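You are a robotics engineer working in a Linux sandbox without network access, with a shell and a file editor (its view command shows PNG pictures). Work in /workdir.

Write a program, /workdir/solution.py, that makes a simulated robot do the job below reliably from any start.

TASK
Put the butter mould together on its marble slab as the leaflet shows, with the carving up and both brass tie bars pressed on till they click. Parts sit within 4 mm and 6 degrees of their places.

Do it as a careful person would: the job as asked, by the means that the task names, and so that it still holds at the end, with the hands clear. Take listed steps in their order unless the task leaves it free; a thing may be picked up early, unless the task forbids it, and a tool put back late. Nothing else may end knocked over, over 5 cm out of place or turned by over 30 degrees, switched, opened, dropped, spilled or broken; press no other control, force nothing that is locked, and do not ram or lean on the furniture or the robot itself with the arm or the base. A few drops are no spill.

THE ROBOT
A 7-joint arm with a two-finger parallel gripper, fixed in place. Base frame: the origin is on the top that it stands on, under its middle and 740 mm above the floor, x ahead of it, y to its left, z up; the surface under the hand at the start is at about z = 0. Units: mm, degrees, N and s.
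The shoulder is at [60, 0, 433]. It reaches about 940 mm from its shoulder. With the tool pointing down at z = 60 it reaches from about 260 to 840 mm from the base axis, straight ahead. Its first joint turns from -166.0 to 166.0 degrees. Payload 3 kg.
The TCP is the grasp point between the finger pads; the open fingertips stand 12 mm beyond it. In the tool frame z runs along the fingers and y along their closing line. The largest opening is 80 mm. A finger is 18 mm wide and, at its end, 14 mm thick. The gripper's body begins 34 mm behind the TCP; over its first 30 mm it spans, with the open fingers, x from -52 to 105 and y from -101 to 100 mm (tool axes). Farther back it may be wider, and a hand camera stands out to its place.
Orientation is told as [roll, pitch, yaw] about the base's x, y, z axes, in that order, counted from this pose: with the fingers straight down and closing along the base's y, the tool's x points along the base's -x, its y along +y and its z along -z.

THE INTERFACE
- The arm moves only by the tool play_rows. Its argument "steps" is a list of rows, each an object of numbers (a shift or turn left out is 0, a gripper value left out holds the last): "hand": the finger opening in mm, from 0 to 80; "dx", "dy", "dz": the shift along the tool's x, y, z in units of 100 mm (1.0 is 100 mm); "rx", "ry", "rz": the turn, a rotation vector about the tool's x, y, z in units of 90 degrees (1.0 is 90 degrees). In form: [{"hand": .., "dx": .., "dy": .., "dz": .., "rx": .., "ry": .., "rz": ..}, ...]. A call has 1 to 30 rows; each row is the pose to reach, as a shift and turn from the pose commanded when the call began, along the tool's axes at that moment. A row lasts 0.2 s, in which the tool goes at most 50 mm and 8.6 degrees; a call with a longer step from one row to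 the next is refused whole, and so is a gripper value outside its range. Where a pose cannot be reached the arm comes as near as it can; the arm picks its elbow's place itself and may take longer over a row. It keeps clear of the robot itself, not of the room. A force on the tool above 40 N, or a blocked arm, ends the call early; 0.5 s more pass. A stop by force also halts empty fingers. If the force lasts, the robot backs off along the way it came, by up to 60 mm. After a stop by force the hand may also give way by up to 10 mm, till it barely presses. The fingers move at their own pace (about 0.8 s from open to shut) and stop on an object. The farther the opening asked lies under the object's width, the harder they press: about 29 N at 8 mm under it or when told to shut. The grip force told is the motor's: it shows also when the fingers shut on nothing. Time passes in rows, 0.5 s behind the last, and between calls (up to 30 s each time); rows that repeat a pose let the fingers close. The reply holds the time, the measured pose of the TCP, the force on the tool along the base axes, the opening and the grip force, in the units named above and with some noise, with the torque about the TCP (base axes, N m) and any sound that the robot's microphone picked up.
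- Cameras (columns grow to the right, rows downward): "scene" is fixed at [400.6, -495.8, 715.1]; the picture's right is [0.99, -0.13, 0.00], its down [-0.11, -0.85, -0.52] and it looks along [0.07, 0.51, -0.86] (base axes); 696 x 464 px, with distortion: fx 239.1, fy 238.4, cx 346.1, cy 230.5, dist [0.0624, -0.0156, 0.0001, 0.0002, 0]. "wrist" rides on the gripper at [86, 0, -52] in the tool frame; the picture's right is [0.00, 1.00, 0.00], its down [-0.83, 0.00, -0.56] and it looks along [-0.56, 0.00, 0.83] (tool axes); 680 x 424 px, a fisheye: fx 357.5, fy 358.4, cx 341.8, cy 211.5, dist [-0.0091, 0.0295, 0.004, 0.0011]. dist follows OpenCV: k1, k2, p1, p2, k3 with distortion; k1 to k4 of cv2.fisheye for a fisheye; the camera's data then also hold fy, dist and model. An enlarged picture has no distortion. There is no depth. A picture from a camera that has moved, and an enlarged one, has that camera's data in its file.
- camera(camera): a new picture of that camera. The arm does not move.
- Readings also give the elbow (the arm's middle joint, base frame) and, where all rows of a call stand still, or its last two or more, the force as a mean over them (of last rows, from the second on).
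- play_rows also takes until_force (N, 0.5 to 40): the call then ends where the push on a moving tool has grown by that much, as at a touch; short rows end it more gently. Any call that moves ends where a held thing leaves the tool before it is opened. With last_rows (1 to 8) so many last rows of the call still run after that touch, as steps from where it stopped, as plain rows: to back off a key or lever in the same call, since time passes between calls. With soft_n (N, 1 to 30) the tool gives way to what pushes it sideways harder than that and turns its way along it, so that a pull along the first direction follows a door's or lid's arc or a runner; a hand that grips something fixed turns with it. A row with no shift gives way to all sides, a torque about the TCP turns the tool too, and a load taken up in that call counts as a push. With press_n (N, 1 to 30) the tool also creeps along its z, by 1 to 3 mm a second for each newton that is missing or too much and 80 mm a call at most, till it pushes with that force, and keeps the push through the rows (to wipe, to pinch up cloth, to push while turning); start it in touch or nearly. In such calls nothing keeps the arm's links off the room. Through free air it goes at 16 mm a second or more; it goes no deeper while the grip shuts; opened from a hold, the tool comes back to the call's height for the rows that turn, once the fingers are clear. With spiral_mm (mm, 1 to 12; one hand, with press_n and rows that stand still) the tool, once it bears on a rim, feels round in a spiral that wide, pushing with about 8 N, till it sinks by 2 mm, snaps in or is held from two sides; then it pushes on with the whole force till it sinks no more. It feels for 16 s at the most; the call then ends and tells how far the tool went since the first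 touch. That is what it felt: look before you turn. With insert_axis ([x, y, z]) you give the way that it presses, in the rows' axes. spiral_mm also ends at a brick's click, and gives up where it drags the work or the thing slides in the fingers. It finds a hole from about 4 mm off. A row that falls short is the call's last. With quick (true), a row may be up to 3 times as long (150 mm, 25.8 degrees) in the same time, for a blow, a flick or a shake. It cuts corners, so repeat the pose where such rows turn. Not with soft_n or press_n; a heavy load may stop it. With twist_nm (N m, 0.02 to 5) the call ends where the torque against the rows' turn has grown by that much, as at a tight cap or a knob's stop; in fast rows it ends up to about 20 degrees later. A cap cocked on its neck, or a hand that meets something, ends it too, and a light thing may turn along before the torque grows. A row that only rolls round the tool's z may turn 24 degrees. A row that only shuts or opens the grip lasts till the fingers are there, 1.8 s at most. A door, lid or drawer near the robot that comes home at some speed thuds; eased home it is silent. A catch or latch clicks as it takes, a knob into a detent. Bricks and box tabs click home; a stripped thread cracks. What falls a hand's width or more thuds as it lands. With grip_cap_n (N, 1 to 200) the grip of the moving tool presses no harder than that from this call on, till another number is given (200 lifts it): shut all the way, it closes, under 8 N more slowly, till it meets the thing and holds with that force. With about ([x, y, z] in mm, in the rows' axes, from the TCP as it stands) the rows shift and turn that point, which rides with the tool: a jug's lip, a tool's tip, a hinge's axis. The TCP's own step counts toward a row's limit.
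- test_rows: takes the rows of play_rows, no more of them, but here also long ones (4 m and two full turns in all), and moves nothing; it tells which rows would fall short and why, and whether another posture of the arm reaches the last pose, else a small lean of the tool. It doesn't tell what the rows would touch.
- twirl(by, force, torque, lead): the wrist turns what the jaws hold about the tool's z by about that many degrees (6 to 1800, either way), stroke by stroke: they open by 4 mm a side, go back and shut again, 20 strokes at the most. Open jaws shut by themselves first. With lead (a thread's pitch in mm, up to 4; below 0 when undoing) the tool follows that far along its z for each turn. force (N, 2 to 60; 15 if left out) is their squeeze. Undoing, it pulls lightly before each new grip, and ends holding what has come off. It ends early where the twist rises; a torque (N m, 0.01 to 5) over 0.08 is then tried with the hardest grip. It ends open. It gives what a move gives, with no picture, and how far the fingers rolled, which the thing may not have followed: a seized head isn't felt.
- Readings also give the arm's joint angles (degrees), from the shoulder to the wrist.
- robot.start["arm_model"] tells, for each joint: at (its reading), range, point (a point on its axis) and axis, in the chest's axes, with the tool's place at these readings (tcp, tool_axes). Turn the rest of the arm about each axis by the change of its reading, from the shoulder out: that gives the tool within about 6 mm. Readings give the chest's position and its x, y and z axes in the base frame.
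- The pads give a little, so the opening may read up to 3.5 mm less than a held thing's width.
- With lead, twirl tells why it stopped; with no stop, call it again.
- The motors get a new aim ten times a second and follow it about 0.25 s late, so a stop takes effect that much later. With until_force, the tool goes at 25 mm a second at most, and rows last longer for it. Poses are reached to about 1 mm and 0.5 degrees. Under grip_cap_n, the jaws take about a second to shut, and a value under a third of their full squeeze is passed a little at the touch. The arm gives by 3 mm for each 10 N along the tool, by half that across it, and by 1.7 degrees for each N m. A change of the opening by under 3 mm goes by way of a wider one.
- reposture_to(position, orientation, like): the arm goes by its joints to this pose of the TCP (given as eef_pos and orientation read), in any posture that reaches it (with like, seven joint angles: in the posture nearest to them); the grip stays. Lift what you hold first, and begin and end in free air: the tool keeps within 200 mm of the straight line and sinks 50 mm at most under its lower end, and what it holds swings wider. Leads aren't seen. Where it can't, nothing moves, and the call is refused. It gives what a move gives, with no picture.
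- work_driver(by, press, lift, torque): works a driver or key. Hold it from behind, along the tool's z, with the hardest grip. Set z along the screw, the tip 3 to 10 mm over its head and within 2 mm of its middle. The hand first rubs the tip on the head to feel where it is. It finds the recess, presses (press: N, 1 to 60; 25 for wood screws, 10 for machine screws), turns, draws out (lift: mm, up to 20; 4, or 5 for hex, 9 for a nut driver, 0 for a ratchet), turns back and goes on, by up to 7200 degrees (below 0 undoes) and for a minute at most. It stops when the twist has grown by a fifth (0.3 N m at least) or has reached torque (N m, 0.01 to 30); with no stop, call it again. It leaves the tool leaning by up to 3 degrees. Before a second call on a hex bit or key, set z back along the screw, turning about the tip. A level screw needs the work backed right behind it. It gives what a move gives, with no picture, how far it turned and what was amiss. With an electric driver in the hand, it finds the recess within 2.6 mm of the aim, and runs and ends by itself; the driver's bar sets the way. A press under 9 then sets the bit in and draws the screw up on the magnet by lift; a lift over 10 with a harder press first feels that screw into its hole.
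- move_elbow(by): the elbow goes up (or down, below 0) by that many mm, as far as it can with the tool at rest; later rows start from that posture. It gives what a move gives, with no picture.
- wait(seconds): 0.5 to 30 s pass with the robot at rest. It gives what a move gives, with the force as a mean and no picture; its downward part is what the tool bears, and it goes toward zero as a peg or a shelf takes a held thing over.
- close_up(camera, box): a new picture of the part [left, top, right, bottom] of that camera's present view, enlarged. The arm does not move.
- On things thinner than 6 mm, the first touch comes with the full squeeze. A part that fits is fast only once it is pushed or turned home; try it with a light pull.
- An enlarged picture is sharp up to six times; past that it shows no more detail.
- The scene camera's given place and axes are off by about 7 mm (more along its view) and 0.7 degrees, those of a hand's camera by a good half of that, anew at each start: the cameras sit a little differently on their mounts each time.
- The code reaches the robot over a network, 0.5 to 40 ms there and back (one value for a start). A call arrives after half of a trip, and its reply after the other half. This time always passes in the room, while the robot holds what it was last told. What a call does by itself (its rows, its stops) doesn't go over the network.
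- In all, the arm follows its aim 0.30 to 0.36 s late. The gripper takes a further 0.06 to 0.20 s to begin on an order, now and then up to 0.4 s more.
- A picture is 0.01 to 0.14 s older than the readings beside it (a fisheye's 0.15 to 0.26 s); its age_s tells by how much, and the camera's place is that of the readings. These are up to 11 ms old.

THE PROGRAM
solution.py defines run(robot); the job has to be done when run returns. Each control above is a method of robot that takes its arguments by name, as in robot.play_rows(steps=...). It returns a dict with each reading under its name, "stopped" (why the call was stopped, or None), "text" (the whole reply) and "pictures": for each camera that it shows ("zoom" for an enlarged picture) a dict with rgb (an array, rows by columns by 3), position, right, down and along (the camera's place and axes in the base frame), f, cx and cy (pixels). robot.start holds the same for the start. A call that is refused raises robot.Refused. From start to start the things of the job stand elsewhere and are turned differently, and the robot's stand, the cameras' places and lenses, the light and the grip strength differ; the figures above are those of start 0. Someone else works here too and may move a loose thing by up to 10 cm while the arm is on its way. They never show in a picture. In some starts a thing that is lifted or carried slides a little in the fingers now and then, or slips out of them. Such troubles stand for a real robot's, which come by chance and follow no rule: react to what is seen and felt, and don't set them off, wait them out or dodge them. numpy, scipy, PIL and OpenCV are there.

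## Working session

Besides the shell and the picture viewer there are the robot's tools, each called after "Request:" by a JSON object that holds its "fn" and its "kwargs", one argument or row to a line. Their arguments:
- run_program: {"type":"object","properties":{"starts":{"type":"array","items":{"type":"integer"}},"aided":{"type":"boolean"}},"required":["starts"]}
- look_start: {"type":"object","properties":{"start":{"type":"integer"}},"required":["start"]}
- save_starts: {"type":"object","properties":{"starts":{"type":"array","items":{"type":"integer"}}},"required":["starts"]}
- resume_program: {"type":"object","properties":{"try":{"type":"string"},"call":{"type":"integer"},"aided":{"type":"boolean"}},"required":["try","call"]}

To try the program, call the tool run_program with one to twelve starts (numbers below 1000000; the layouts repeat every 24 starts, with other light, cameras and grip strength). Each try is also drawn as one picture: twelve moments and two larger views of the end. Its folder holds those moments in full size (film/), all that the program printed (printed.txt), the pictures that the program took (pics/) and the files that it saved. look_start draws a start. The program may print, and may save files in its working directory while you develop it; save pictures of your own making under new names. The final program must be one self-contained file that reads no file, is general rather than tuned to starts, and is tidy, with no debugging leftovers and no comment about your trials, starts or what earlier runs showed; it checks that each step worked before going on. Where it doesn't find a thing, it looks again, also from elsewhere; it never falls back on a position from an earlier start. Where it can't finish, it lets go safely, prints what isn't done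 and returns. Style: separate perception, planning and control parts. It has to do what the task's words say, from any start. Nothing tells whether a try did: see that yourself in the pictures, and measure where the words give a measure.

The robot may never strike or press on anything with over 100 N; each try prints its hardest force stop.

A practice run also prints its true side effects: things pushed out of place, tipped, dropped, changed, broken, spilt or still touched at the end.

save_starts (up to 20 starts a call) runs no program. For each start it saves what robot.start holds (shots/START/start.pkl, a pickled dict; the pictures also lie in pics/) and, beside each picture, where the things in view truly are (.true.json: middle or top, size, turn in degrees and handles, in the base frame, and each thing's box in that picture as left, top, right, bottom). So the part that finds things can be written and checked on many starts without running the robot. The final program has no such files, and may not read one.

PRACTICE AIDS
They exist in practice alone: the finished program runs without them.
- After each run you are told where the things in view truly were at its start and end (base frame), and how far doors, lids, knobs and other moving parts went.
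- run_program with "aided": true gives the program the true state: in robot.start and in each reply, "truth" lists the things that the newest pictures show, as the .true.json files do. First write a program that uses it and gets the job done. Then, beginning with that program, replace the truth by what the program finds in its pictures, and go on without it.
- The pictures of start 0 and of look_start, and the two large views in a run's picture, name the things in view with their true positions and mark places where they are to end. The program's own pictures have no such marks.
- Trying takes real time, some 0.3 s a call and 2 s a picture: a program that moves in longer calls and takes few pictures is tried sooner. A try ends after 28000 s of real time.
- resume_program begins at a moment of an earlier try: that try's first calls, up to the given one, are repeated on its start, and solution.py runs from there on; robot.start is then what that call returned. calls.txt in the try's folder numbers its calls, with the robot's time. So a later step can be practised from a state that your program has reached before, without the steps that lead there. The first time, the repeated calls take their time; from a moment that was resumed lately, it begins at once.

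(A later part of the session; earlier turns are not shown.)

Request:
{"fn": "run_program", "kwargs": {
  "starts": [70,65,49,64,67,58,62,52,54,71],
  "aided": true
}}

```text
start 70: the program ran to its end; ended at 809 s after 472 calls; force stops 0; side effects: none; picture: runs/038_start70/film.png
truly, at the start (base frame, mm): marble slab middle [461.0, 103.0, 43.0], turned -134.0 degrees; carved plate middle [265.0, -26.0, 8.0], turned -134.0 degrees; grooved side board middle [814.0, 360.0, 26.0], turned 73.0 degrees; dark end board middle [628.0, 214.0, 32.0], turned -136.0 degrees; grooved side board middle [663.0, 247.0, 32.0], turned 134.0 degrees; dark end board middle [597.0, 183.0, 32.0], turned -136.0 degrees; butter press middle [328.0, -118.0, 37.0], turned -130.0 degrees; brass tie bar middle [199.0, -181.0, 8.0], turned 167.0 degrees; brass tie bar middle [177.0, -264.0, 8.0], turned -142.0 degrees; butter mould leaflet middle [624.0, -153.0, 133.0], turned -149.0 degrees
truly, at the end (base frame, mm): marble slab middle [462.0, 103.0, 43.0], turned -133.0 degrees; carved plate middle [462.0, 104.0, 32.0], turned -133.0 degrees; grooved side board middle [433.0, 131.0, 50.0], turned -133.0 degrees; dark end board middle [419.0, 61.0, 50.0], turned -133.0 degrees; grooved side board middle [490.0, 77.0, 50.0], turned 46.0 degrees; dark end board middle [504.0, 147.0, 50.0], turned -133.0 degrees; butter press middle [461.0, 104.0, 77.0], turned -134.0 degrees; brass tie bar middle [513.0, 158.0, 84.0], turned -133.0 degrees; brass tie bar middle [410.0, 49.0, 84.0], turned 47.0 degrees; butter mould leaflet middle [624.0, -153.0, 133.0], turned -149.0 degrees; board stand middle [649.0, 234.0, 9.0], turned -136.0 degrees
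The butter mould is put together.
END calls 472 t 808.7 cpu 71

start 65: the program ran to its end; ended at 1298 s after 728 calls; force stops 0; side effects: none; picture: runs/038_start65/film.png
truly, at the start (base frame, mm): marble slab middle [314.0, 356.0, 43.0], turned 88.0 degrees; carved plate middle [249.0, 164.0, 8.0], turned -102.0 degrees; grooved side board middle [123.0, 740.0, 26.0], turned 168.0 degrees; dark end board middle [308.0, 585.0, 32.0], turned -94.0 degrees; grooved side board middle [154.0, 522.0, 26.0], turned -100.0 degrees; dark end board middle [305.0, 541.0, 32.0], turned -94.0 degrees; butter press middle [480.0, 90.0, 37.0], turned -59.0 degrees; brass tie bar middle [328.0, 168.0, 8.0], turned -174.0 degrees; brass tie bar middle [264.0, -94.0, 8.0], turned 87.0 degrees; board stand middle [310.0, 613.0, 9.0], turned -94.0 degrees
truly, at the end (base frame, mm): marble slab middle [314.0, 356.0, 43.0], turned 88.0 degrees; carved plate middle [314.0, 355.0, 32.0], turned -92.0 degrees; grooved side board middle [353.0, 355.0, 50.0], turned 88.0 degrees; dark end board middle [312.0, 296.0, 50.0], turned -92.0 degrees; grooved side board middle [275.0, 357.0, 50.0], turned -92.0 degrees; dark end board middle [315.0, 416.0, 50.0], turned -92.0 degrees; butter press middle [313.0, 354.0, 77.0], turned -92.0 degrees; brass tie bar middle [311.0, 281.0, 84.0], turned -92.0 degrees; brass tie bar middle [316.0, 431.0, 84.0], turned -93.0 degrees; butter mould leaflet middle [516.0, 447.0, 133.0], turned -87.0 degrees; board stand middle [310.0, 616.0, 9.0], turned -94.0 degrees
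The butter mould is put together.
END calls 728 t 1298.0 cpu 164

start 49: the program ran to its end; ended at 1495 s after 504 calls; force stops 0; side effects: none; picture: runs/038_start49/film.png
truly, at the start (base frame, mm): marble slab middle [250.0, 252.0, 43.0], turned -145.0 degrees; carved plate middle [216.0, 39.0, 8.0], turned -68.0 degrees; grooved side board middle [223.0, 685.0, 26.0], turned 0.0 degrees; dark end board middle [266.0, 463.0, 32.0], turned -87.0 degrees; grooved side board middle [465.0, 646.0, 26.0], turned 64.0 degrees; dark end board middle [268.0, 419.0, 32.0], turned -87.0 degrees; butter press middle [321.0, 38.0, 37.0], turned -100.0 degrees; brass tie bar middle [491.0, -26.0, 8.0], turned -62.0 degrees; brass tie bar middle [368.0, -87.0, 8.0], turned -145.0 degrees; board stand middle [265.0, 491.0, 9.0], turned -87.0 degrees; butter mould leaflet middle [537.0, 278.0, 133.0], turned -99.0 degrees
truly, at the end (base frame, mm): marble slab middle [250.0, 252.0, 43.0], turned -145.0 degrees; carved plate middle [-5.0, 370.0, 8.0], turned -150.0 degrees; grooved side board middle [223.0, 685.0, 26.0], turned 0.0 degrees; dark end board middle [266.0, 463.0, 32.0], turned -87.0 degrees; grooved side board middle [465.0, 646.0, 26.0], turned 64.0 degrees; dark end board middle [268.0, 419.0, 32.0], turned -87.0 degrees; butter press middle [321.0, -202.0, 37.0], turned 150.0 degrees; brass tie bar middle [491.0, -26.0, 8.0], turned -62.0 degrees; brass tie bar middle [368.0, -87.0, 8.0], turned -145.0 degrees; board stand middle [265.0, 491.0, 9.0], turned -87.0 degrees; butter mould leaflet middle [537.0, 278.0, 133.0], turned -99.0 degrees
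Not done: 1 carved plate not in place; 2 side board not in place; 2 end board not in place; 2 tie bar not in place; 1 butter press not in place; the last check
END calls 504 t 1495.0 cpu 4766

start 64: the program ran to its end; ended at 793 s after 478 calls; force stops 0; side effects: none; picture: runs/038_start64/film.png
truly, at the start (base frame, mm): marble slab middle [412.0, 293.0, 43.0], turned -41.0 degrees; carved plate middle [385.0, 27.0, 8.0], turned -162.0 degrees; grooved side board middle [715.0, 417.0, 32.0], turned 131.0 degrees; dark end board middle [640.0, 351.0, 32.0], turned -139.0 degrees; grooved side board middle [676.0, 382.0, 32.0], turned 131.0 degrees; dark end board middle [607.0, 322.0, 32.0], turned -139.0 degrees; butter press middle [332.0, -149.0, 37.0], turned -30.0 degrees; brass tie bar middle [195.0, -51.0, 8.0], turned 112.0 degrees; brass tie bar middle [273.0, 85.0, 8.0], turned 142.0 degrees; butter mould leaflet middle [704.0, 29.0, 133.0], turned -142.0 degrees; board stand middle [661.0, 369.0, 9.0], turned -139.0 degrees
truly, at the end (base frame, mm): marble slab middle [412.0, 292.0, 43.0], turned -41.0 degrees; grooved side board middle [386.0, 263.0, 50.0], turned -41.0 degrees; dark end board middle [366.0, 331.0, 50.0], turned 139.0 degrees; grooved side board middle [438.0, 322.0, 50.0], turned 139.0 degrees; dark end board middle [456.0, 252.0, 50.0], turned 138.0 degrees; butter press middle [412.0, 292.0, 77.0], turned -41.0 degrees; brass tie bar middle [469.0, 243.0, 84.0], turned 139.0 degrees; brass tie bar middle [356.0, 342.0, 84.0], turned 138.0 degrees; board stand middle [660.0, 369.0, 9.0], turned -139.0 degrees; butter mould leaflet middle [704.0, 29.0, 133.0], turned -142.0 degrees
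The butter mould is put together.
END calls 478 t 792.7 cpu 80

start 67: the program ran to its end; ended at 1051 s after 545 calls; force stops 0; side effects: none; picture: runs/038_start67/film.png
truly, at the start (base frame, mm): marble slab middle [419.0, 53.0, 43.0], turned -128.0 degrees; carved plate middle [205.0, -8.0, 8.0], turned -124.0 degrees; grooved side board middle [287.0, 186.0, 26.0], turned -121.0 degrees; dark end board middle [563.0, 308.0, 32.0], turned -159.0 degrees; grooved side board middle [608.0, 326.0, 32.0], turned 111.0 degrees; dark end board middle [522.0, 292.0, 32.0], turned -159.0 degrees; butter press middle [318.0, -144.0, 37.0], turned -109.0 degrees; brass tie bar middle [154.0, -364.0, 8.0], turned 70.0 degrees; brass tie bar middle [48.0, -205.0, 8.0], turned -51.0 degrees; butter mould leaflet middle [593.0, -193.0, 133.0], turned -131.0 degrees
truly, at the end (base frame, mm): marble slab middle [419.0, 53.0, 43.0], turned -128.0 degrees; carved plate middle [419.0, 53.0, 32.0], turned -128.0 degrees; grooved side board middle [388.0, 78.0, 50.0], turned -128.0 degrees; dark end board middle [457.0, 100.0, 50.0], turned -129.0 degrees; grooved side board middle [450.0, 29.0, 50.0], turned 52.0 degrees; dark end board middle [381.0, 6.0, 50.0], turned 52.0 degrees; butter press middle [420.0, 52.0, 77.0], turned 52.0 degrees; brass tie bar middle [373.0, -6.0, 84.0], turned 52.0 degrees; brass tie bar middle [465.0, 112.0, 84.0], turned -128.0 degrees; butter mould leaflet middle [593.0, -193.0, 133.0], turned -131.0 degrees; board stand middle [590.0, 319.0, 9.0], turned -158.0 degrees
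The butter mould is put together.
END calls 545 t 1050.9 cpu 191

start 58: the program ran to its end; ended at 1325 s after 680 calls; force stops 0; side effects: none; picture: runs/038_start58/film.png
truly, at the start (base frame, mm): marble slab middle [224.0, 322.0, 43.0], turned -170.0 degrees; carved plate middle [195.0, 87.0, 8.0], turned -72.0 degrees; grooved side board middle [373.0, 370.0, 26.0], turned -90.0 degrees; dark end board middle [263.0, 502.0, 32.0], turned -85.0 degrees; grooved side board middle [221.0, 702.0, 26.0], turned 157.0 degrees; dark end board middle [267.0, 458.0, 32.0], turned -85.0 degrees; butter press middle [362.0, 158.0, 37.0], turned -86.0 degrees; brass tie bar middle [324.0, 15.0, 8.0], turned 75.0 degrees; brass tie bar middle [269.0, -120.0, 8.0], turned -46.0 degrees; board stand middle [260.0, 530.0, 9.0], turned -85.0 degrees
truly, at the end (base frame, mm): marble slab middle [224.0, 321.0, 43.0], turned -170.0 degrees; carved plate middle [224.0, 321.0, 32.0], turned 11.0 degrees; grooved side board middle [216.0, 359.0, 50.0], turned -170.0 degrees; dark end board middle [164.0, 309.0, 50.0], turned -169.0 degrees; grooved side board middle [231.0, 282.0, 50.0], turned 10.0 degrees; dark end board middle [283.0, 331.0, 50.0], turned -170.0 degrees; butter press middle [225.0, 321.0, 77.0], turned 10.0 degrees; brass tie bar middle [150.0, 307.0, 84.0], turned 10.0 degrees; brass tie bar middle [297.0, 335.0, 84.0], turned 10.0 degrees; board stand middle [260.0, 530.0, 9.0], turned -85.0 degrees; butter mould leaflet middle [557.0, 192.0, 133.0], turned -88.0 degrees
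The butter mould is put together.
END calls 680 t 1325.1 cpu 255

start 62: the program ran to its end; ended at 989 s after 542 calls; force stops 0; side effects: none; picture: runs/038_start62/film.png
truly, at the start (base frame, mm): marble slab middle [416.0, -126.0, 43.0], turned -76.0 degrees; carved plate middle [196.0, -47.0, 8.0], turned 179.0 degrees; grooved side board middle [755.0, -196.0, 32.0], turned 97.0 degrees; dark end board middle [656.0, -209.0, 32.0], turned -173.0 degrees; grooved side board middle [851.0, -155.0, 26.0], turned 93.0 degrees; dark end board middle [612.0, -215.0, 32.0], turned -173.0 degrees; butter press middle [146.0, -241.0, 37.0], turned -139.0 degrees; brass tie bar middle [275.0, -285.0, 8.0], turned 80.0 degrees; brass tie bar middle [31.0, -247.0, 8.0], turned -7.0 degrees; butter mould leaflet middle [387.0, -443.0, 133.0], turned 175.0 degrees
truly, at the end (base frame, mm): marble slab middle [416.0, -126.0, 43.0], turned -76.0 degrees; grooved side board middle [378.0, -135.0, 50.0], turned -76.0 degrees; dark end board middle [401.0, -68.0, 50.0], turned 104.0 degrees; grooved side board middle [453.0, -117.0, 50.0], turned 104.0 degrees; dark end board middle [430.0, -185.0, 50.0], turned 104.0 degrees; butter press middle [416.0, -127.0, 77.0], turned -77.0 degrees; brass tie bar middle [434.0, -199.0, 84.0], turned 104.0 degrees; brass tie bar middle [398.0, -53.0, 84.0], turned 103.0 degrees; butter mould leaflet middle [387.0, -443.0, 133.0], turned 175.0 degrees; board stand middle [682.0, -205.0, 9.0], turned -173.0 degrees
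The butter mould is put together.
END calls 542 t 989.4 cpu 121

start 52: the program ran to its end; ended at 1156 s after 637 calls; force stops 0; side effects: none; picture: runs/038_start52/film.png
truly, at the start (base frame, mm): marble slab middle [347.0, 88.0, 43.0], turned -67.0 degrees; carved plate middle [245.0, -92.0, 8.0], turned -42.0 degrees; grooved side board middle [594.0, 296.0, 32.0], turned 170.0 degrees; dark end board middle [577.0, 198.0, 32.0], turned -100.0 degrees; grooved side board middle [585.0, 245.0, 32.0], turned 170.0 degrees; dark end board middle [569.0, 154.0, 32.0], turned -100.0 degrees; butter press middle [216.0, -226.0, 37.0], turned 176.0 degrees; brass tie bar middle [306.0, -394.0, 8.0], turned -139.0 degrees; brass tie bar middle [19.0, -229.0, 8.0], turned -131.0 degrees; butter mould leaflet middle [616.0, -110.0, 133.0], turned -141.0 degrees
truly, at the end (base frame, mm): marble slab middle [346.0, 88.0, 43.0], turned -67.0 degrees; carved plate middle [347.0, 88.0, 32.0], turned 113.0 degrees; grooved side board middle [382.0, 103.0, 50.0], turned 113.0 degrees; dark end board middle [321.0, 142.0, 50.0], turned -67.0 degrees; grooved side board middle [310.0, 72.0, 50.0], turned -67.0 degrees; dark end board middle [369.0, 32.0, 50.0], turned -67.0 degrees; butter press middle [347.0, 86.0, 77.0], turned -67.0 degrees; brass tie bar middle [316.0, 156.0, 84.0], turned -67.0 degrees; brass tie bar middle [376.0, 19.0, 84.0], turned -67.0 degrees; board stand middle [582.0, 225.0, 9.0], turned -100.0 degrees; butter mould leaflet middle [616.0, -110.0, 133.0], turned -141.0 degrees
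The butter mould is put together.
END calls 637 t 1156.2 cpu 129

start 54: the program ran to its end; ended at 731 s after 453 calls; force stops 0; side effects: none; picture: runs/038_start54/film.png
truly, at the start (base frame, mm): marble slab middle [347.0, -46.0, 43.0], turned -51.0 degrees; carved plate middle [371.0, -286.0, 8.0], turned -179.0 degrees; grooved side board middle [834.0, -289.0, 26.0], turned 145.0 degrees; dark end board middle [587.0, -270.0, 32.0], turned 158.0 degrees; grooved side board middle [790.0, -123.0, 26.0], turned -17.0 degrees; dark end board middle [547.0, -254.0, 32.0], turned 158.0 degrees; butter press middle [181.0, -265.0, 37.0], turned 148.0 degrees; brass tie bar middle [32.0, -175.0, 8.0], turned 164.0 degrees; brass tie bar middle [58.0, -345.0, 8.0], turned -133.0 degrees
truly, at the end (base frame, mm): marble slab middle [347.0, -46.0, 43.0], turned -51.0 degrees; grooved side board middle [317.0, -71.0, 50.0], turned -51.0 degrees; dark end board middle [309.0, 0.0, 50.0], turned 129.0 degrees; grooved side board middle [378.0, -22.0, 50.0], turned 129.0 degrees; dark end board middle [385.0, -94.0, 50.0], turned 128.0 degrees; butter press middle [348.0, -46.0, 77.0], turned 129.0 degrees; brass tie bar middle [300.0, 12.0, 84.0], turned -51.0 degrees; brass tie bar middle [395.0, -104.0, 84.0], turned -51.0 degrees; board stand middle [613.0, -281.0, 9.0], turned 158.0 degrees
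The butter mould is put together.
END calls 453 t 730.8 cpu 65

start 71: the program ran to its end; ended at 1987 s after 1150 calls; force stops 0; side effects: bm tie1 is still touched; picture: runs/038_start71/film.png
truly, at the start (base frame, mm): marble slab middle [240.0, 477.0, 43.0], turned -97.0 degrees; carved plate middle [126.0, 278.0, 8.0], turned -80.0 degrees; grooved side board middle [361.0, 606.0, 26.0], turned 91.0 degrees; dark end board middle [230.0, 715.0, 32.0], turned -103.0 degrees; grooved side board middle [241.0, 762.0, 32.0], turned 167.0 degrees; dark end board middle [221.0, 672.0, 32.0], turned -103.0 degrees; butter press middle [318.0, 261.0, 37.0], turned -94.0 degrees; brass tie bar middle [357.0, 96.0, 8.0], turned -2.0 degrees; brass tie bar middle [271.0, 25.0, 8.0], turned 87.0 degrees
truly, at the end (base frame, mm): marble slab middle [240.0, 477.0, 43.0], turned -97.0 degrees; carved plate middle [241.0, 477.0, 32.0], turned 83.0 degrees; grooved side board middle [279.0, 472.0, 50.0], turned 82.0 degrees; dark end board middle [233.0, 418.0, 50.0], turned -97.0 degrees; grooved side board middle [202.0, 482.0, 50.0], turned -97.0 degrees; dark end board middle [249.0, 537.0, 50.0], turned -97.0 degrees; butter press middle [318.0, 261.0, 37.0], turned -94.0 degrees; brass tie bar middle [231.0, 402.0, 84.0], turned 82.0 degrees; brass tie bar middle [617.0, -18.0, 91.0], turned -60.0 degrees; butter mould leaflet middle [527.0, 423.0, 133.0], turned -81.0 degrees
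ABORT too many calls
END calls 1151 t 1986.9 cpu 189
```

```bash
cd /workdir; ls; cat lg.sh; W=150 ./lg.sh 038_start49 1 600 | grep -v "REFUSED\|orient\|-> True\|seating\|stand moved" | head -120
```

```text
build.sh
cal.pkl
chk.py
colstat.py
dbg.py
dev.py
dev_col.py
dev_det.py
dev_dims.py
dev_dims2.py
dev_fall.py
dev_fit0.py
dev_fit1.py
dev_held.py
dev_holes.py
dev_init.py
dev_looks.py
dev_maps.py
dev_maps2.py
dev_marks.py
dev_plan.py
dev_press.py
dev_press2.py
dev_probe.py
dev_reach.py
dev_reg.py
dev_right.py
dev_route.py
dev_seat.py
dev_touch.py
dev_truth.py
dev_why.py
drop.py
e1.py
e10.py
e2.py
e3.py
e4.py
e5.py
e6.py
e7.py
e8.py
e9.py
ed.py
exp1.py
explore_survey.py
final_v6.py
kin0.py
lg.sh
lib0.py
mont.py
mover.py
phys1.py
pics
probe1.py
probe2.py
probe3.py
runs
shots
showsurvey.py
solution.py
src
src_v1
src_v2
src_v3
src_v4
src_v5
src_v6
start0
summ.py
t1.py
t10.py
t11.py
t12.py
t13.py
t14.py
t15.py
t16.py
t17.py
t18.py
t19.py
t2.py
t20.py
t3.py
t4.py
t5.py
t6.py
t7.py
t8.py
t9.py
tr.sh
v
#!/bin/bash
# lg.sh run from to : condensed log between call numbers
grep -v "lower ->\|posture \|scene:" runs/$1/log.txt | awk -v a=${2:-0} -v b=${3:-99999} '{ if (match($0,/^ *#[0-9]+/)) { n=substr($0,RSTART,RLENGTH); gsub(/[ #]/,"",n); n+=0 } if (n>=a && n<=b) print }' | sed 's/the commanded pose is now the measured one//; s/out of reach, approached as far as the arm can: row [0-9]*//; s/  */ /g' | cut -c1-${W:-200}
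#1 t1 survey()
#40 t58 calibrate()
#62 t90 take(G(butter press at [319.6 36.1] grip [ 0. 0. 62.] [ 3.9 9.5 -44.9] roll 0))
#74 t144 put_aside()
#81 t154 put_down(P([ 320.1 -203.1 0. ] -30))
#87 t168 slide(Slide(carved plate at [214.8 37. ] by [83.5 33.5]))
#106 t245 search(carved plate, [298.6 70.6 20. ])
 fallen carved plate -> [283.1 67.4 8. ] att 2 up [ -0. 0. -100.] true ([284.0, 69.0, 8.0], 0, [0.0, 16.0])
 fallen carved plate -> [283.1 67.6 8. ] att 0 up [ -0. -0. 100.] true ([284.0, 69.0, 8.0], 0, [0.0, 16.0])
#131 t298 take(G(carved plate at [283.1 67.6] grip [ 0. 0. 16.6] [ 0. -10. 0.] roll 0))
 FORCED MOVE of slab by 94, 2 deg at built 0
#144 t334 put_aside()
#152 t376 put_down(P([ 33.9 374.2 0. ] 180))
#160 t391 take(G(carved plate at [ 33.9 374.2] grip [ 0. 0. 15.] [0. 0. 0.] roll 0))
#171 t421 put_aside()
#178 t463 put_down(P([ 2.8 325.1 0. ] 30))
#186 t478 take(G(carved plate at [ 2.8 325.1] grip [ 0. 0. 15.] [ 0. 0. 180.] roll 0))
#201 t514 put_aside()
#207 t552 put_down(P([ 73.2 374.8 0. ] -60))
#212 t566 take(G(carved plate at [ 73.2 374.8] grip [ 0. 0. 15.] [ 0. 0. 180.] roll 0))
#226 t594 put_aside()
#232 t632 put_down(P([ 37.1 329.3 0. ] -150))
#238 t646 take(G(carved plate at [ 37.1 329.3] grip [ 0. 0. 15.] [0. 0. 0.] roll 0))
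#254 t684 put_aside()
#262 t728 put_down(P([ -5. 369.4 0. ] 30))
#267 t740 take(G(carved plate at [ -5. 369.4] grip [ 0. 0. 15.] [ 0. 0. 180.] roll 0))
#282 t782 put_aside()
#288 t820 put_down(P([ 30.8 419.1 0. ] 90))
#299 t838 take(G(carved plate at [ 30.8 419.1] grip [ 0. 0. 15.] [0. 0. 0.] roll 0))
#316 t881 put_aside()
#323 t922 put_down(P([ 73.2 374.8 0. ] -120))
#329 t936 take(G(carved plate at [ 73.2 374.8] grip [ 0. 0. 15.] [ 0. 0. 180.] roll 0))
#344 t976 put_aside()
#351 t1017 put_down(P([ 37.1 329.3 0. ] 0))
#357 t1030 take(G(carved plate at [ 37.1 329.3] grip [ 0. 0. 15.] [ 0. 0. 180.] roll 0))
#367 t1058 put_aside()
#374 t1100 put_down(P([ -5. 369.4 0. ] -150))
#379 t1112 take(G(carved plate at [ -5. 369.4] grip [ 0. 0. 15.] [0. 0. 0.] roll 0))
#395 t1150 put_aside()
#401 t1187 put_down(P([ 30.8 419.1 0. ] -90))
#412 t1205 take(G(carved plate at [ 30.8 419.1] grip [ 0. 0. 15.] [ 0. 0. 180.] roll 0))
#430 t1247 put_aside()
#437 t1289 put_down(P([ 73.2 374.8 0. ] 60))
#444 t1303 take(G(carved plate at [ 73.2 374.8] grip [ 0. 0. 15.] [0. 0. 0.] roll 0))
#459 t1349 put_aside()
#466 t1389 put_down(P([ 37.1 329.3 0. ] 180))
#472 t1403 take(G(carved plate at [ 37.1 329.3] grip [ 0. 0. 15.] [0. 0. 0.] roll 0))
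#482 t1430 withdraw()
#482 t1430 put_aside()
#489 t1472 put_down(P([ -5. 369.4 0. ] 30))
Not done: 1 carved plate not in place; 2 side board not in place; 2 end board not in place; 2 tie bar not in place; 1 butter press not in place; the l
END calls 504 t 1495.0 cpu 4766
```

```bash
cd /workdir; W=220 ./lg.sh 038_start49 131 205; cat mover.py; cat src/g_job.py
```

```text
#131 t298 take(G(carved plate at [283.1 67.6] grip [ 0. 0. 16.6] [ 0. -10. 0.] roll 0))
 carved plate -> True [ 0.6 -0.7 0. -0. -0. -0. ] sup 0.93 n255 d0.1
 orient ['0.296', '0.000'] up [ 0. -0. 100.]
 FORCED MOVE of slab by 94, 2 deg at built 0
#144 t334 put_aside()
 carved plate -> True [ 1.3 0.5 0.8 0.3 -0.1 -0.2] sup 0.86 n258 d0.3
#152 t376 put_down(P([ 33.9 374.2 0. ] 180))
#160 t391 take(G(carved plate at [ 33.9 374.2] grip [ 0. 0. 15.] [0. 0. 0.] roll 0))
 carved plate -> True [ 0.1 -0.2 0. 0. -0. 0. ] sup 0.90 n265 d0.1
 orient ['0.270', '0.000'] up [ 0. 0. 100.]
#171 t421 put_aside()
 carved plate -> True [-1.6 -0.4 0.8 -0.1 0.1 -0.1] sup 0.87 n249 d0.4
#178 t463 put_down(P([ 2.8 325.1 0. ] 30))
#186 t478 take(G(carved plate at [ 2.8 325.1] grip [ 0. 0. 15.] [ 0. 0. 180.] roll 0))
 carved plate -> True [-0.4 0.1 0. -0. -0. -0.1] sup 0.92 n267 d0.1
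 orient ['0.334', '0.000'] up [ 0. -0. 100.]
#201 t514 put_aside()
 carved plate -> True [ 0.8 -0.2 0.1 0. -0.5 0.2] sup 0.80 n251 d0.4


# ---- DEV ONLY: the believed slab pose is shifted, as if the slab had been moved
import zlib
_MV={'rng':None,'done':set()}
_take_m=Hand.take
def _take3(self,grasp):
    _take_m(self,grasp)
    if _MV['rng'] is None: _MV['rng']=np.random.default_rng(zlib.crc32(self.scene.slab.pose.tobytes())+1)
    r=_MV['rng']; n=len(self.scene.built())
    if n in _MV['done'] or grasp.part.shape is not self.scene.next_shape(): return
    _MV['done'].add(n)
    if n==0 or r.random()<0.3:
        a=r.uniform(0,2*np.pi); d=r.uniform(15,100); yaw=r.normal(0,8)
        print('     FORCED MOVE of slab by %.0f, %.0f deg at built %d'%(d,yaw,n))
        self.scene.set_slab(shift(d*np.cos(a),d*np.sin(a))@self.scene.slab.pose@turn(z=yaw))
Hand.take=_take3


# ======================================================================================
# The job
# ======================================================================================


class Job:
    PATIENCE = 30       # moves that may be made without getting a further part in

    def __init__(self, robot):
        self.scene = Scene()
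        self.planner = Planner(Kinematics(robot.start), self.scene)
        self.hand = Hand(robot, self.scene, self.planner)
        self.arm = self.hand.arm
        self.surveys = self.searches = 0
        self.keep_clear = None      # the place of a part whose neighbour is being put aside
        self.stuck = False          # whether a part in the mould has withstood pressing

    @contextmanager
    def heading_for(self, pose):
        """If the steps toward a pose of the tool fail, another way will be planned the next time."""
        try:
            yield
        except Trouble as trouble:
            if not isinstance(trouble, Slip):
                self.planner.shunned.append(pose)
            raise

    # ---- finding things

    def survey(self):
        """Views of the whole table, from other places each time."""
        poses = list(self.planner.survey_poses((0, 9, -9, 18, -18)[self.surveys % 5]))
        self.surveys += 1
        if gap(self.arm.pose, poses[0])[0] > gap(self.arm.pose, poses[3])[0]:
            poses = poses[3::-1] + poses[:3:-1]
        views = [self.hand.look_from(pose) for pose in poses if self.hand.clearance().way_out(pose)]
        if not views:
            raise Trouble("there is no place to view the table from")
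        return views

    def views_round(self, target, distance, swerves, pitches=(10,)):
        views = [self.hand.look_at(target, distance, swerve, pitch)
                 for swerve, pitch in zip(swerves, itertools.cycle(pitches))]
        return [view for view in views if view is not None]

    def explore(self):
        """Finds the things, and learns the camera's errors on the slab."""
        if self.arm.pose[2, 3] < 380:
            self.hand.move(shift(z=400 - self.arm.pose[2, 3]) @ self.arm.pose, 40)
        views = self.survey()
        self.hand.lens.learn_table(views)
        self.scene.find_room(views)
        if not self.scene.find_slab(views):
            raise Trouble("the slab was not found")
        self.calibrate()
        self.scene.find_stand(views)
        if self.scene.stand:
            views += self.views_round(self.scene.stand.middle() + 20 * UP, 300, (-60, 60))
            self.scene.find_stand(views)
        self.scene.find_parts(views)
        self.scene.leads = [(shape, None) for shape in Scene.KIT for _ in range(self.scene.missing(shape))]
        self.scene.explored = True

    def calibrate(self):
        slab, views = self.scene.slab, []
        for distance, swerve, pitch in ((330, -90, 15), (400, 0, 30), (230, 0, 10), (330, 90, 15)):
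            view = self.hand.look_at(slab.middle(), distance, swerve, pitch)
            if view is not None:
                views.append(self.hand.look_closely(view, corners_of(slab.blocks())))
        fit = calibrate_mount(slab.pose, views) if views else Fit(slab.pose)
        if fit.support < Scene.SUPPORT:
            self.hand.lens.mount, self.scene.slab = np.zeros(6), None
            raise Trouble("the slab was not where it seemed to be")
        self.scene.set_slab(fit.pose)

    def search(self, shape, place):
        """Looks for a missing part: first round the place where it was last known, then all over the table."""
        if self.scene.missing(shape) and (place is None or not self.search_near(shape, place)):
            places = self.scene.strays(shape, self.survey())
            places += [thing.middle() for thing in (self.scene.stand, self.scene.slab) if thing is not None]
            if not any(self.search_near(shape, place) for place in places):
                print(f"No {shape.name} was found so far.")

    def search_near(self, shape, place):
        """Looks round a place, from other sides each time; tells whether the part was found."""
        swerves = np.array([-100, 0, 100]) + (0, 25, -25)[self.searches % 3]
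        self.searches += 1
        views = self.views_round(place, 320, swerves, (0, -15, 0))
        self.scene.follow_stand(views)
        seats = self.planner.free_seats(shape) if shape is self.scene.next_shape() and not self.stuck else []
        part = self.scene.find_fallen(shape, place, views, seats) if views else None
        if part is None:
            return False
        if np.linalg.norm((part.middle() - place)[:2]) > 70 or part.attitude() != UPRIGHT or shape in MARKS:
            heading = yaw_of(part.pose) - self.planner.kinematics.bearing(part.middle())
            closer = self.views_round(part.middle(), 220, sorted(wrap(heading + np.array([-90, 90]))), (-10,))
            self.scene.remove(part)
            part = self.scene.find_fallen(shape, part.middle(), views + closer, seats)
            if part is None:
                return False
            if shape in MARKS:
                self.scene.orient(part, views + closer)
        seat = self.planner.seat_under(part) if seats else None
        self.scene.review(part.blocks(), views, part)
        if seat is not None:
            self.scene.build_in(part, seat)
            self.press_home(part)
        return True

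    def find_mould(self):
        """Looks for the slab round its last place, then all over the table; for that, the hand is emptied first."""
        views = self.views_round(self.scene.slab.middle(), 380, (-70, 0, 70))
        if self.scene.locate_mould(views) or self.scene.find_slab(views):
            return
        if self.hand.held is not None:
            self.keep_clear = self.scene.slab.middle()
            self.put_aside()
        elif not self.scene.find_slab(self.survey()):
            self.scene.slab_lost = False
            raise Trouble("the slab was not found again")

    def look_round(self):
        """Looks again at what the hand holds, and at the things round the place where it was held up."""
        place, self.hand.held_up = self.hand.held_up * (1, 1, 0) + 20 * UP, None
        if self.hand.held is not None:
            self.hand.look_at_held()
        views = self.views_round(place, 380, (-70, 70))
        self.scene.follow_stand(views)
        self.scene.review([Box(shift(*place), np.full(3, 110.0))], views, self.hand.held)

    def sight(self, part, pose):
        """Goes to a pose near a part and looks; tells whether it and its neighbours were about as expected."""
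        before, views = part.pose, [self.hand.look_from(pose)]
        if not self.scene.locate(part, views, 8):
            self.scene.forget(part)
            raise Trouble(f"the {part.shape.name} is no longer at its place")
        if part.shape is PLATE and part.attitude() == UPRIGHT:
            self.scene.orient(part, views)
        return is_near(before, part.pose, 15, 12) and not self.scene.leads

    # ---- taking a part

    def fetch(self, shape):
        """Makes one move toward holding a part of this shape; what has fallen is seen to first."""
        parts = self.scene.loose(shape)
        parts = (list(filter(self.scene.on_slab, self.scene.loose()))
                 or [part for part in parts if part.attitude() != UPRIGHT] or parts)
        plan = self.planner.next_move(parts)
        if plan is None:
            self.planner.shunned.clear()
            self.scene.forget(parts[0])
            raise Trouble(f"the {parts[0].shape.name} cannot be reached")
        move, part = plan
        self.keep_clear = None if move.part is part else part.middle()
        (self.take if isinstance(move, Grasp) else self.slide)(move)

    def take(self, grasp):
        self.hand.set_opening(grasp.opening())
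        with self.heading_for(grasp.pick()):
            if self.sight(grasp.part, grasp.hover()) and self.planner.can_pick(grasp, margin=0.5):
                self.hand.take(grasp)
                self.stuck = False

    def slide(self, slide):
        self.hand.set_opening(0)
        with self.heading_for(slide.part.pose @ slide.touch):
            if self.sight(slide.part, slide.hover()):
                self.hand.slide(slide)

    def put_aside(self):
        """Sets the held part on the table, as upright as its grip allows."""
        hand, part = self.hand, self.hand.held
        place = self.planner.parking(part, hand.grip, self.keep_clear)
        if place is None:
            self.planner.shunned.clear()
            raise Trouble(f"there is no room to put the {part.shape.name} down")
        with self.heading_for(place @ hand.grip):
            grip = hand.grip
            hand.travel(shift(z=HOVER) @ place @ grip)
            hand.look_at_held()
            if is_near(grip, hand.grip, 12, 8) and self.planner.can_put_down(part, hand.grip, place):
                hand.put_down(place)

    # ---- building a part in

    def line_up(self, seat):
        """Brings the held part just over the entry of its seat; tells whether its grip still allows that."""
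        hand, part = self.hand, self.hand.held
        entry = HANDLING[part.shape].entry

        def gate():
            return shift(z=entry + GATE) @ self.scene.slab.pose @ seat

        for height in (max(CRUISE + 5 - gate()[2, 3], 30), 0, 0, 0):
            target = shift(z=height) @ gate() @ hand.grip
            if height and not hand.clearance().way_out(target):
                target = hand.clearance().way_out(gate() @ hand.grip)[-1]
            hand.travel(target)
            if not height:
                hand.settle(target, 0.5)
            seen = self.scene.locate_mould([hand.look_at_held()])
            if height and not seen:
                seen = self.scene.locate_mould(self.views_round(self.scene.slab.middle(), 300, (0,)))
            if not seen:
                self.scene.slab_lost = True
                raise Trouble("the slab was not seen at its place")
            if not self.planner.can_set(part, hand.grip, self.scene.slab.pose @ seat, entry):
                return False
            if is_near(part.pose, gate(), 1.5, 1.0):
                break
        hand.settle(gate() @ hand.grip, 0.4)
        return True

    def insert(self, seat):
        """Lowers the held part from the gate into its seat, and lets go of it."""
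        hand, part = self.hand, self.hand.held
        entry, target = HANDLING[part.shape].entry, self.scene.slab.pose @ seat @ hand.grip
        clicks = self.arm.clicks
        seated = hand.enter(target, entry)
        if part.shape is BAR:
            for force in (14, 21, 28):
                if seated and self.arm.clicks == clicks:
                    hand.lower(target, 12, 1.0, force)
            seated = self.arm.clicks > clicks
        height = (self.arm.pose - target)[2, 3]
        if not seated:
            part.misses += 1
            hand.rise(entry + GATE - height)
            raise Trouble(f"the {part.shape.name} did not go in")
        hand.let_go()
        self.scene.build_in(part, seat)
        hand.rise(max(entry + GATE, 30))
        if abs(height) > 2 or not self.scene.is_home(part, [hand.look()]):
            self.press_home(part)

    def press_home(self, part):
        """Presses on a part in the mould, and feels whether it then stands at its proper height."""
        if self.scene.slab_lost:
            self.find_mould()
        for x in HANDLING[part.shape].pressing:
            touch = first(self.planner.touches(part, [(x, 0)]))
            if touch is not None and not -5 < self.hand.press_on(touch, 22) + self.scene.slab.pose[2, 3] < 3:
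                self.stuck = True
                self.scene.forget(part)
                raise Trouble(f"the {part.shape.name} does not sit in its place")

    def bars_fast(self):
        return self.arm.clicks >= len(self.scene.built(BAR))

    def install(self, shape):
        """Makes one move toward having a further part of this shape in the mould."""
        if self.hand.held is not None:
            self.deliver(shape)
        elif self.scene.loose(shape):
            self.fetch(shape)
        else:
            self.search(shape, None)

    def deliver(self, shape):
        """Builds the held part in, if it has this shape and is held well for that; else sets it aside."""
        part = self.hand.held
        wanted = part.shape is shape and part.misses < 2 and self.keep_clear is None
        seat = self.planner.seat_for(part, self.hand.grip) if wanted else None
        if seat is None:
            self.put_aside()
            return
        with self.heading_for(self.scene.slab.pose @ seat @ self.hand.grip):
            lined_up = self.line_up(seat)
        if lined_up:
            self.insert(seat)

    def inspect(self):
        """Looks the finished mould over from two sides, and presses on what seems to stand proud."""
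        views = self.views_round(self.scene.slab.middle() + 50 * UP, 240, (-50, 50), (0,))
        for part in self.scene.built():
            if not self.scene.is_home(part, views) or (part.shape is BAR and not self.bars_fast()):
                self.press_home(part)

    # ---- the whole

    def assemble(self):
        """Tells whether the mould is finished."""
        moves = most = 0
        while moves < self.PATIENCE:
            moves += 1
            if len(self.scene.built()) > most:
                moves, most = 0, len(self.scene.built())
                self.planner.shunned.clear()
            try:
                if not self.scene.explored:
                    self.explore()
                elif self.hand.held_up is not None:
                    self.look_round()
                elif self.scene.slab_lost:
                    self.find_mould()
                elif self.scene.leads and self.hand.held is None:
                    self.search(*self.scene.leads[0])
                    del self.scene.leads[0]
                elif self.scene.next_shape() is not None:
                    self.install(self.scene.next_shape())
                else:
                    self.inspect()
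                    return True
            except Trouble as trouble:
                print(f"Trying again: {trouble}")
        return False

    def withdraw(self):
        """Puts down what is still in the hand, and moves the hand clear of the things."""
        for release in [self.put_aside] * 3 + [self.hand.put_down_here]:
            with suppress(Trouble):
                if self.hand.held is not None:
                    release()
        with suppress(Trouble):
            if self.scene.slab is not None:
                self.hand.look_at(self.scene.slab.middle(), 330)

    def report(self, inspected):
        undone = [f"{count - len(self.scene.built(shape))} {shape.name} not in place"
                  for shape, count in Scene.KIT.items() if len(self.scene.built(shape)) < count]
        undone += [] if self.bars_fast() else ["a tie bar has not clicked"]
        undone += [] if inspected else ["the last check"]
        print("Not done: " + "; ".join(undone) if undone else "The butter mould is put together.")


def run(robot):
    job = Job(robot)
    inspected = job.assemble()
    job.withdraw()
    job.report(inspected)
```

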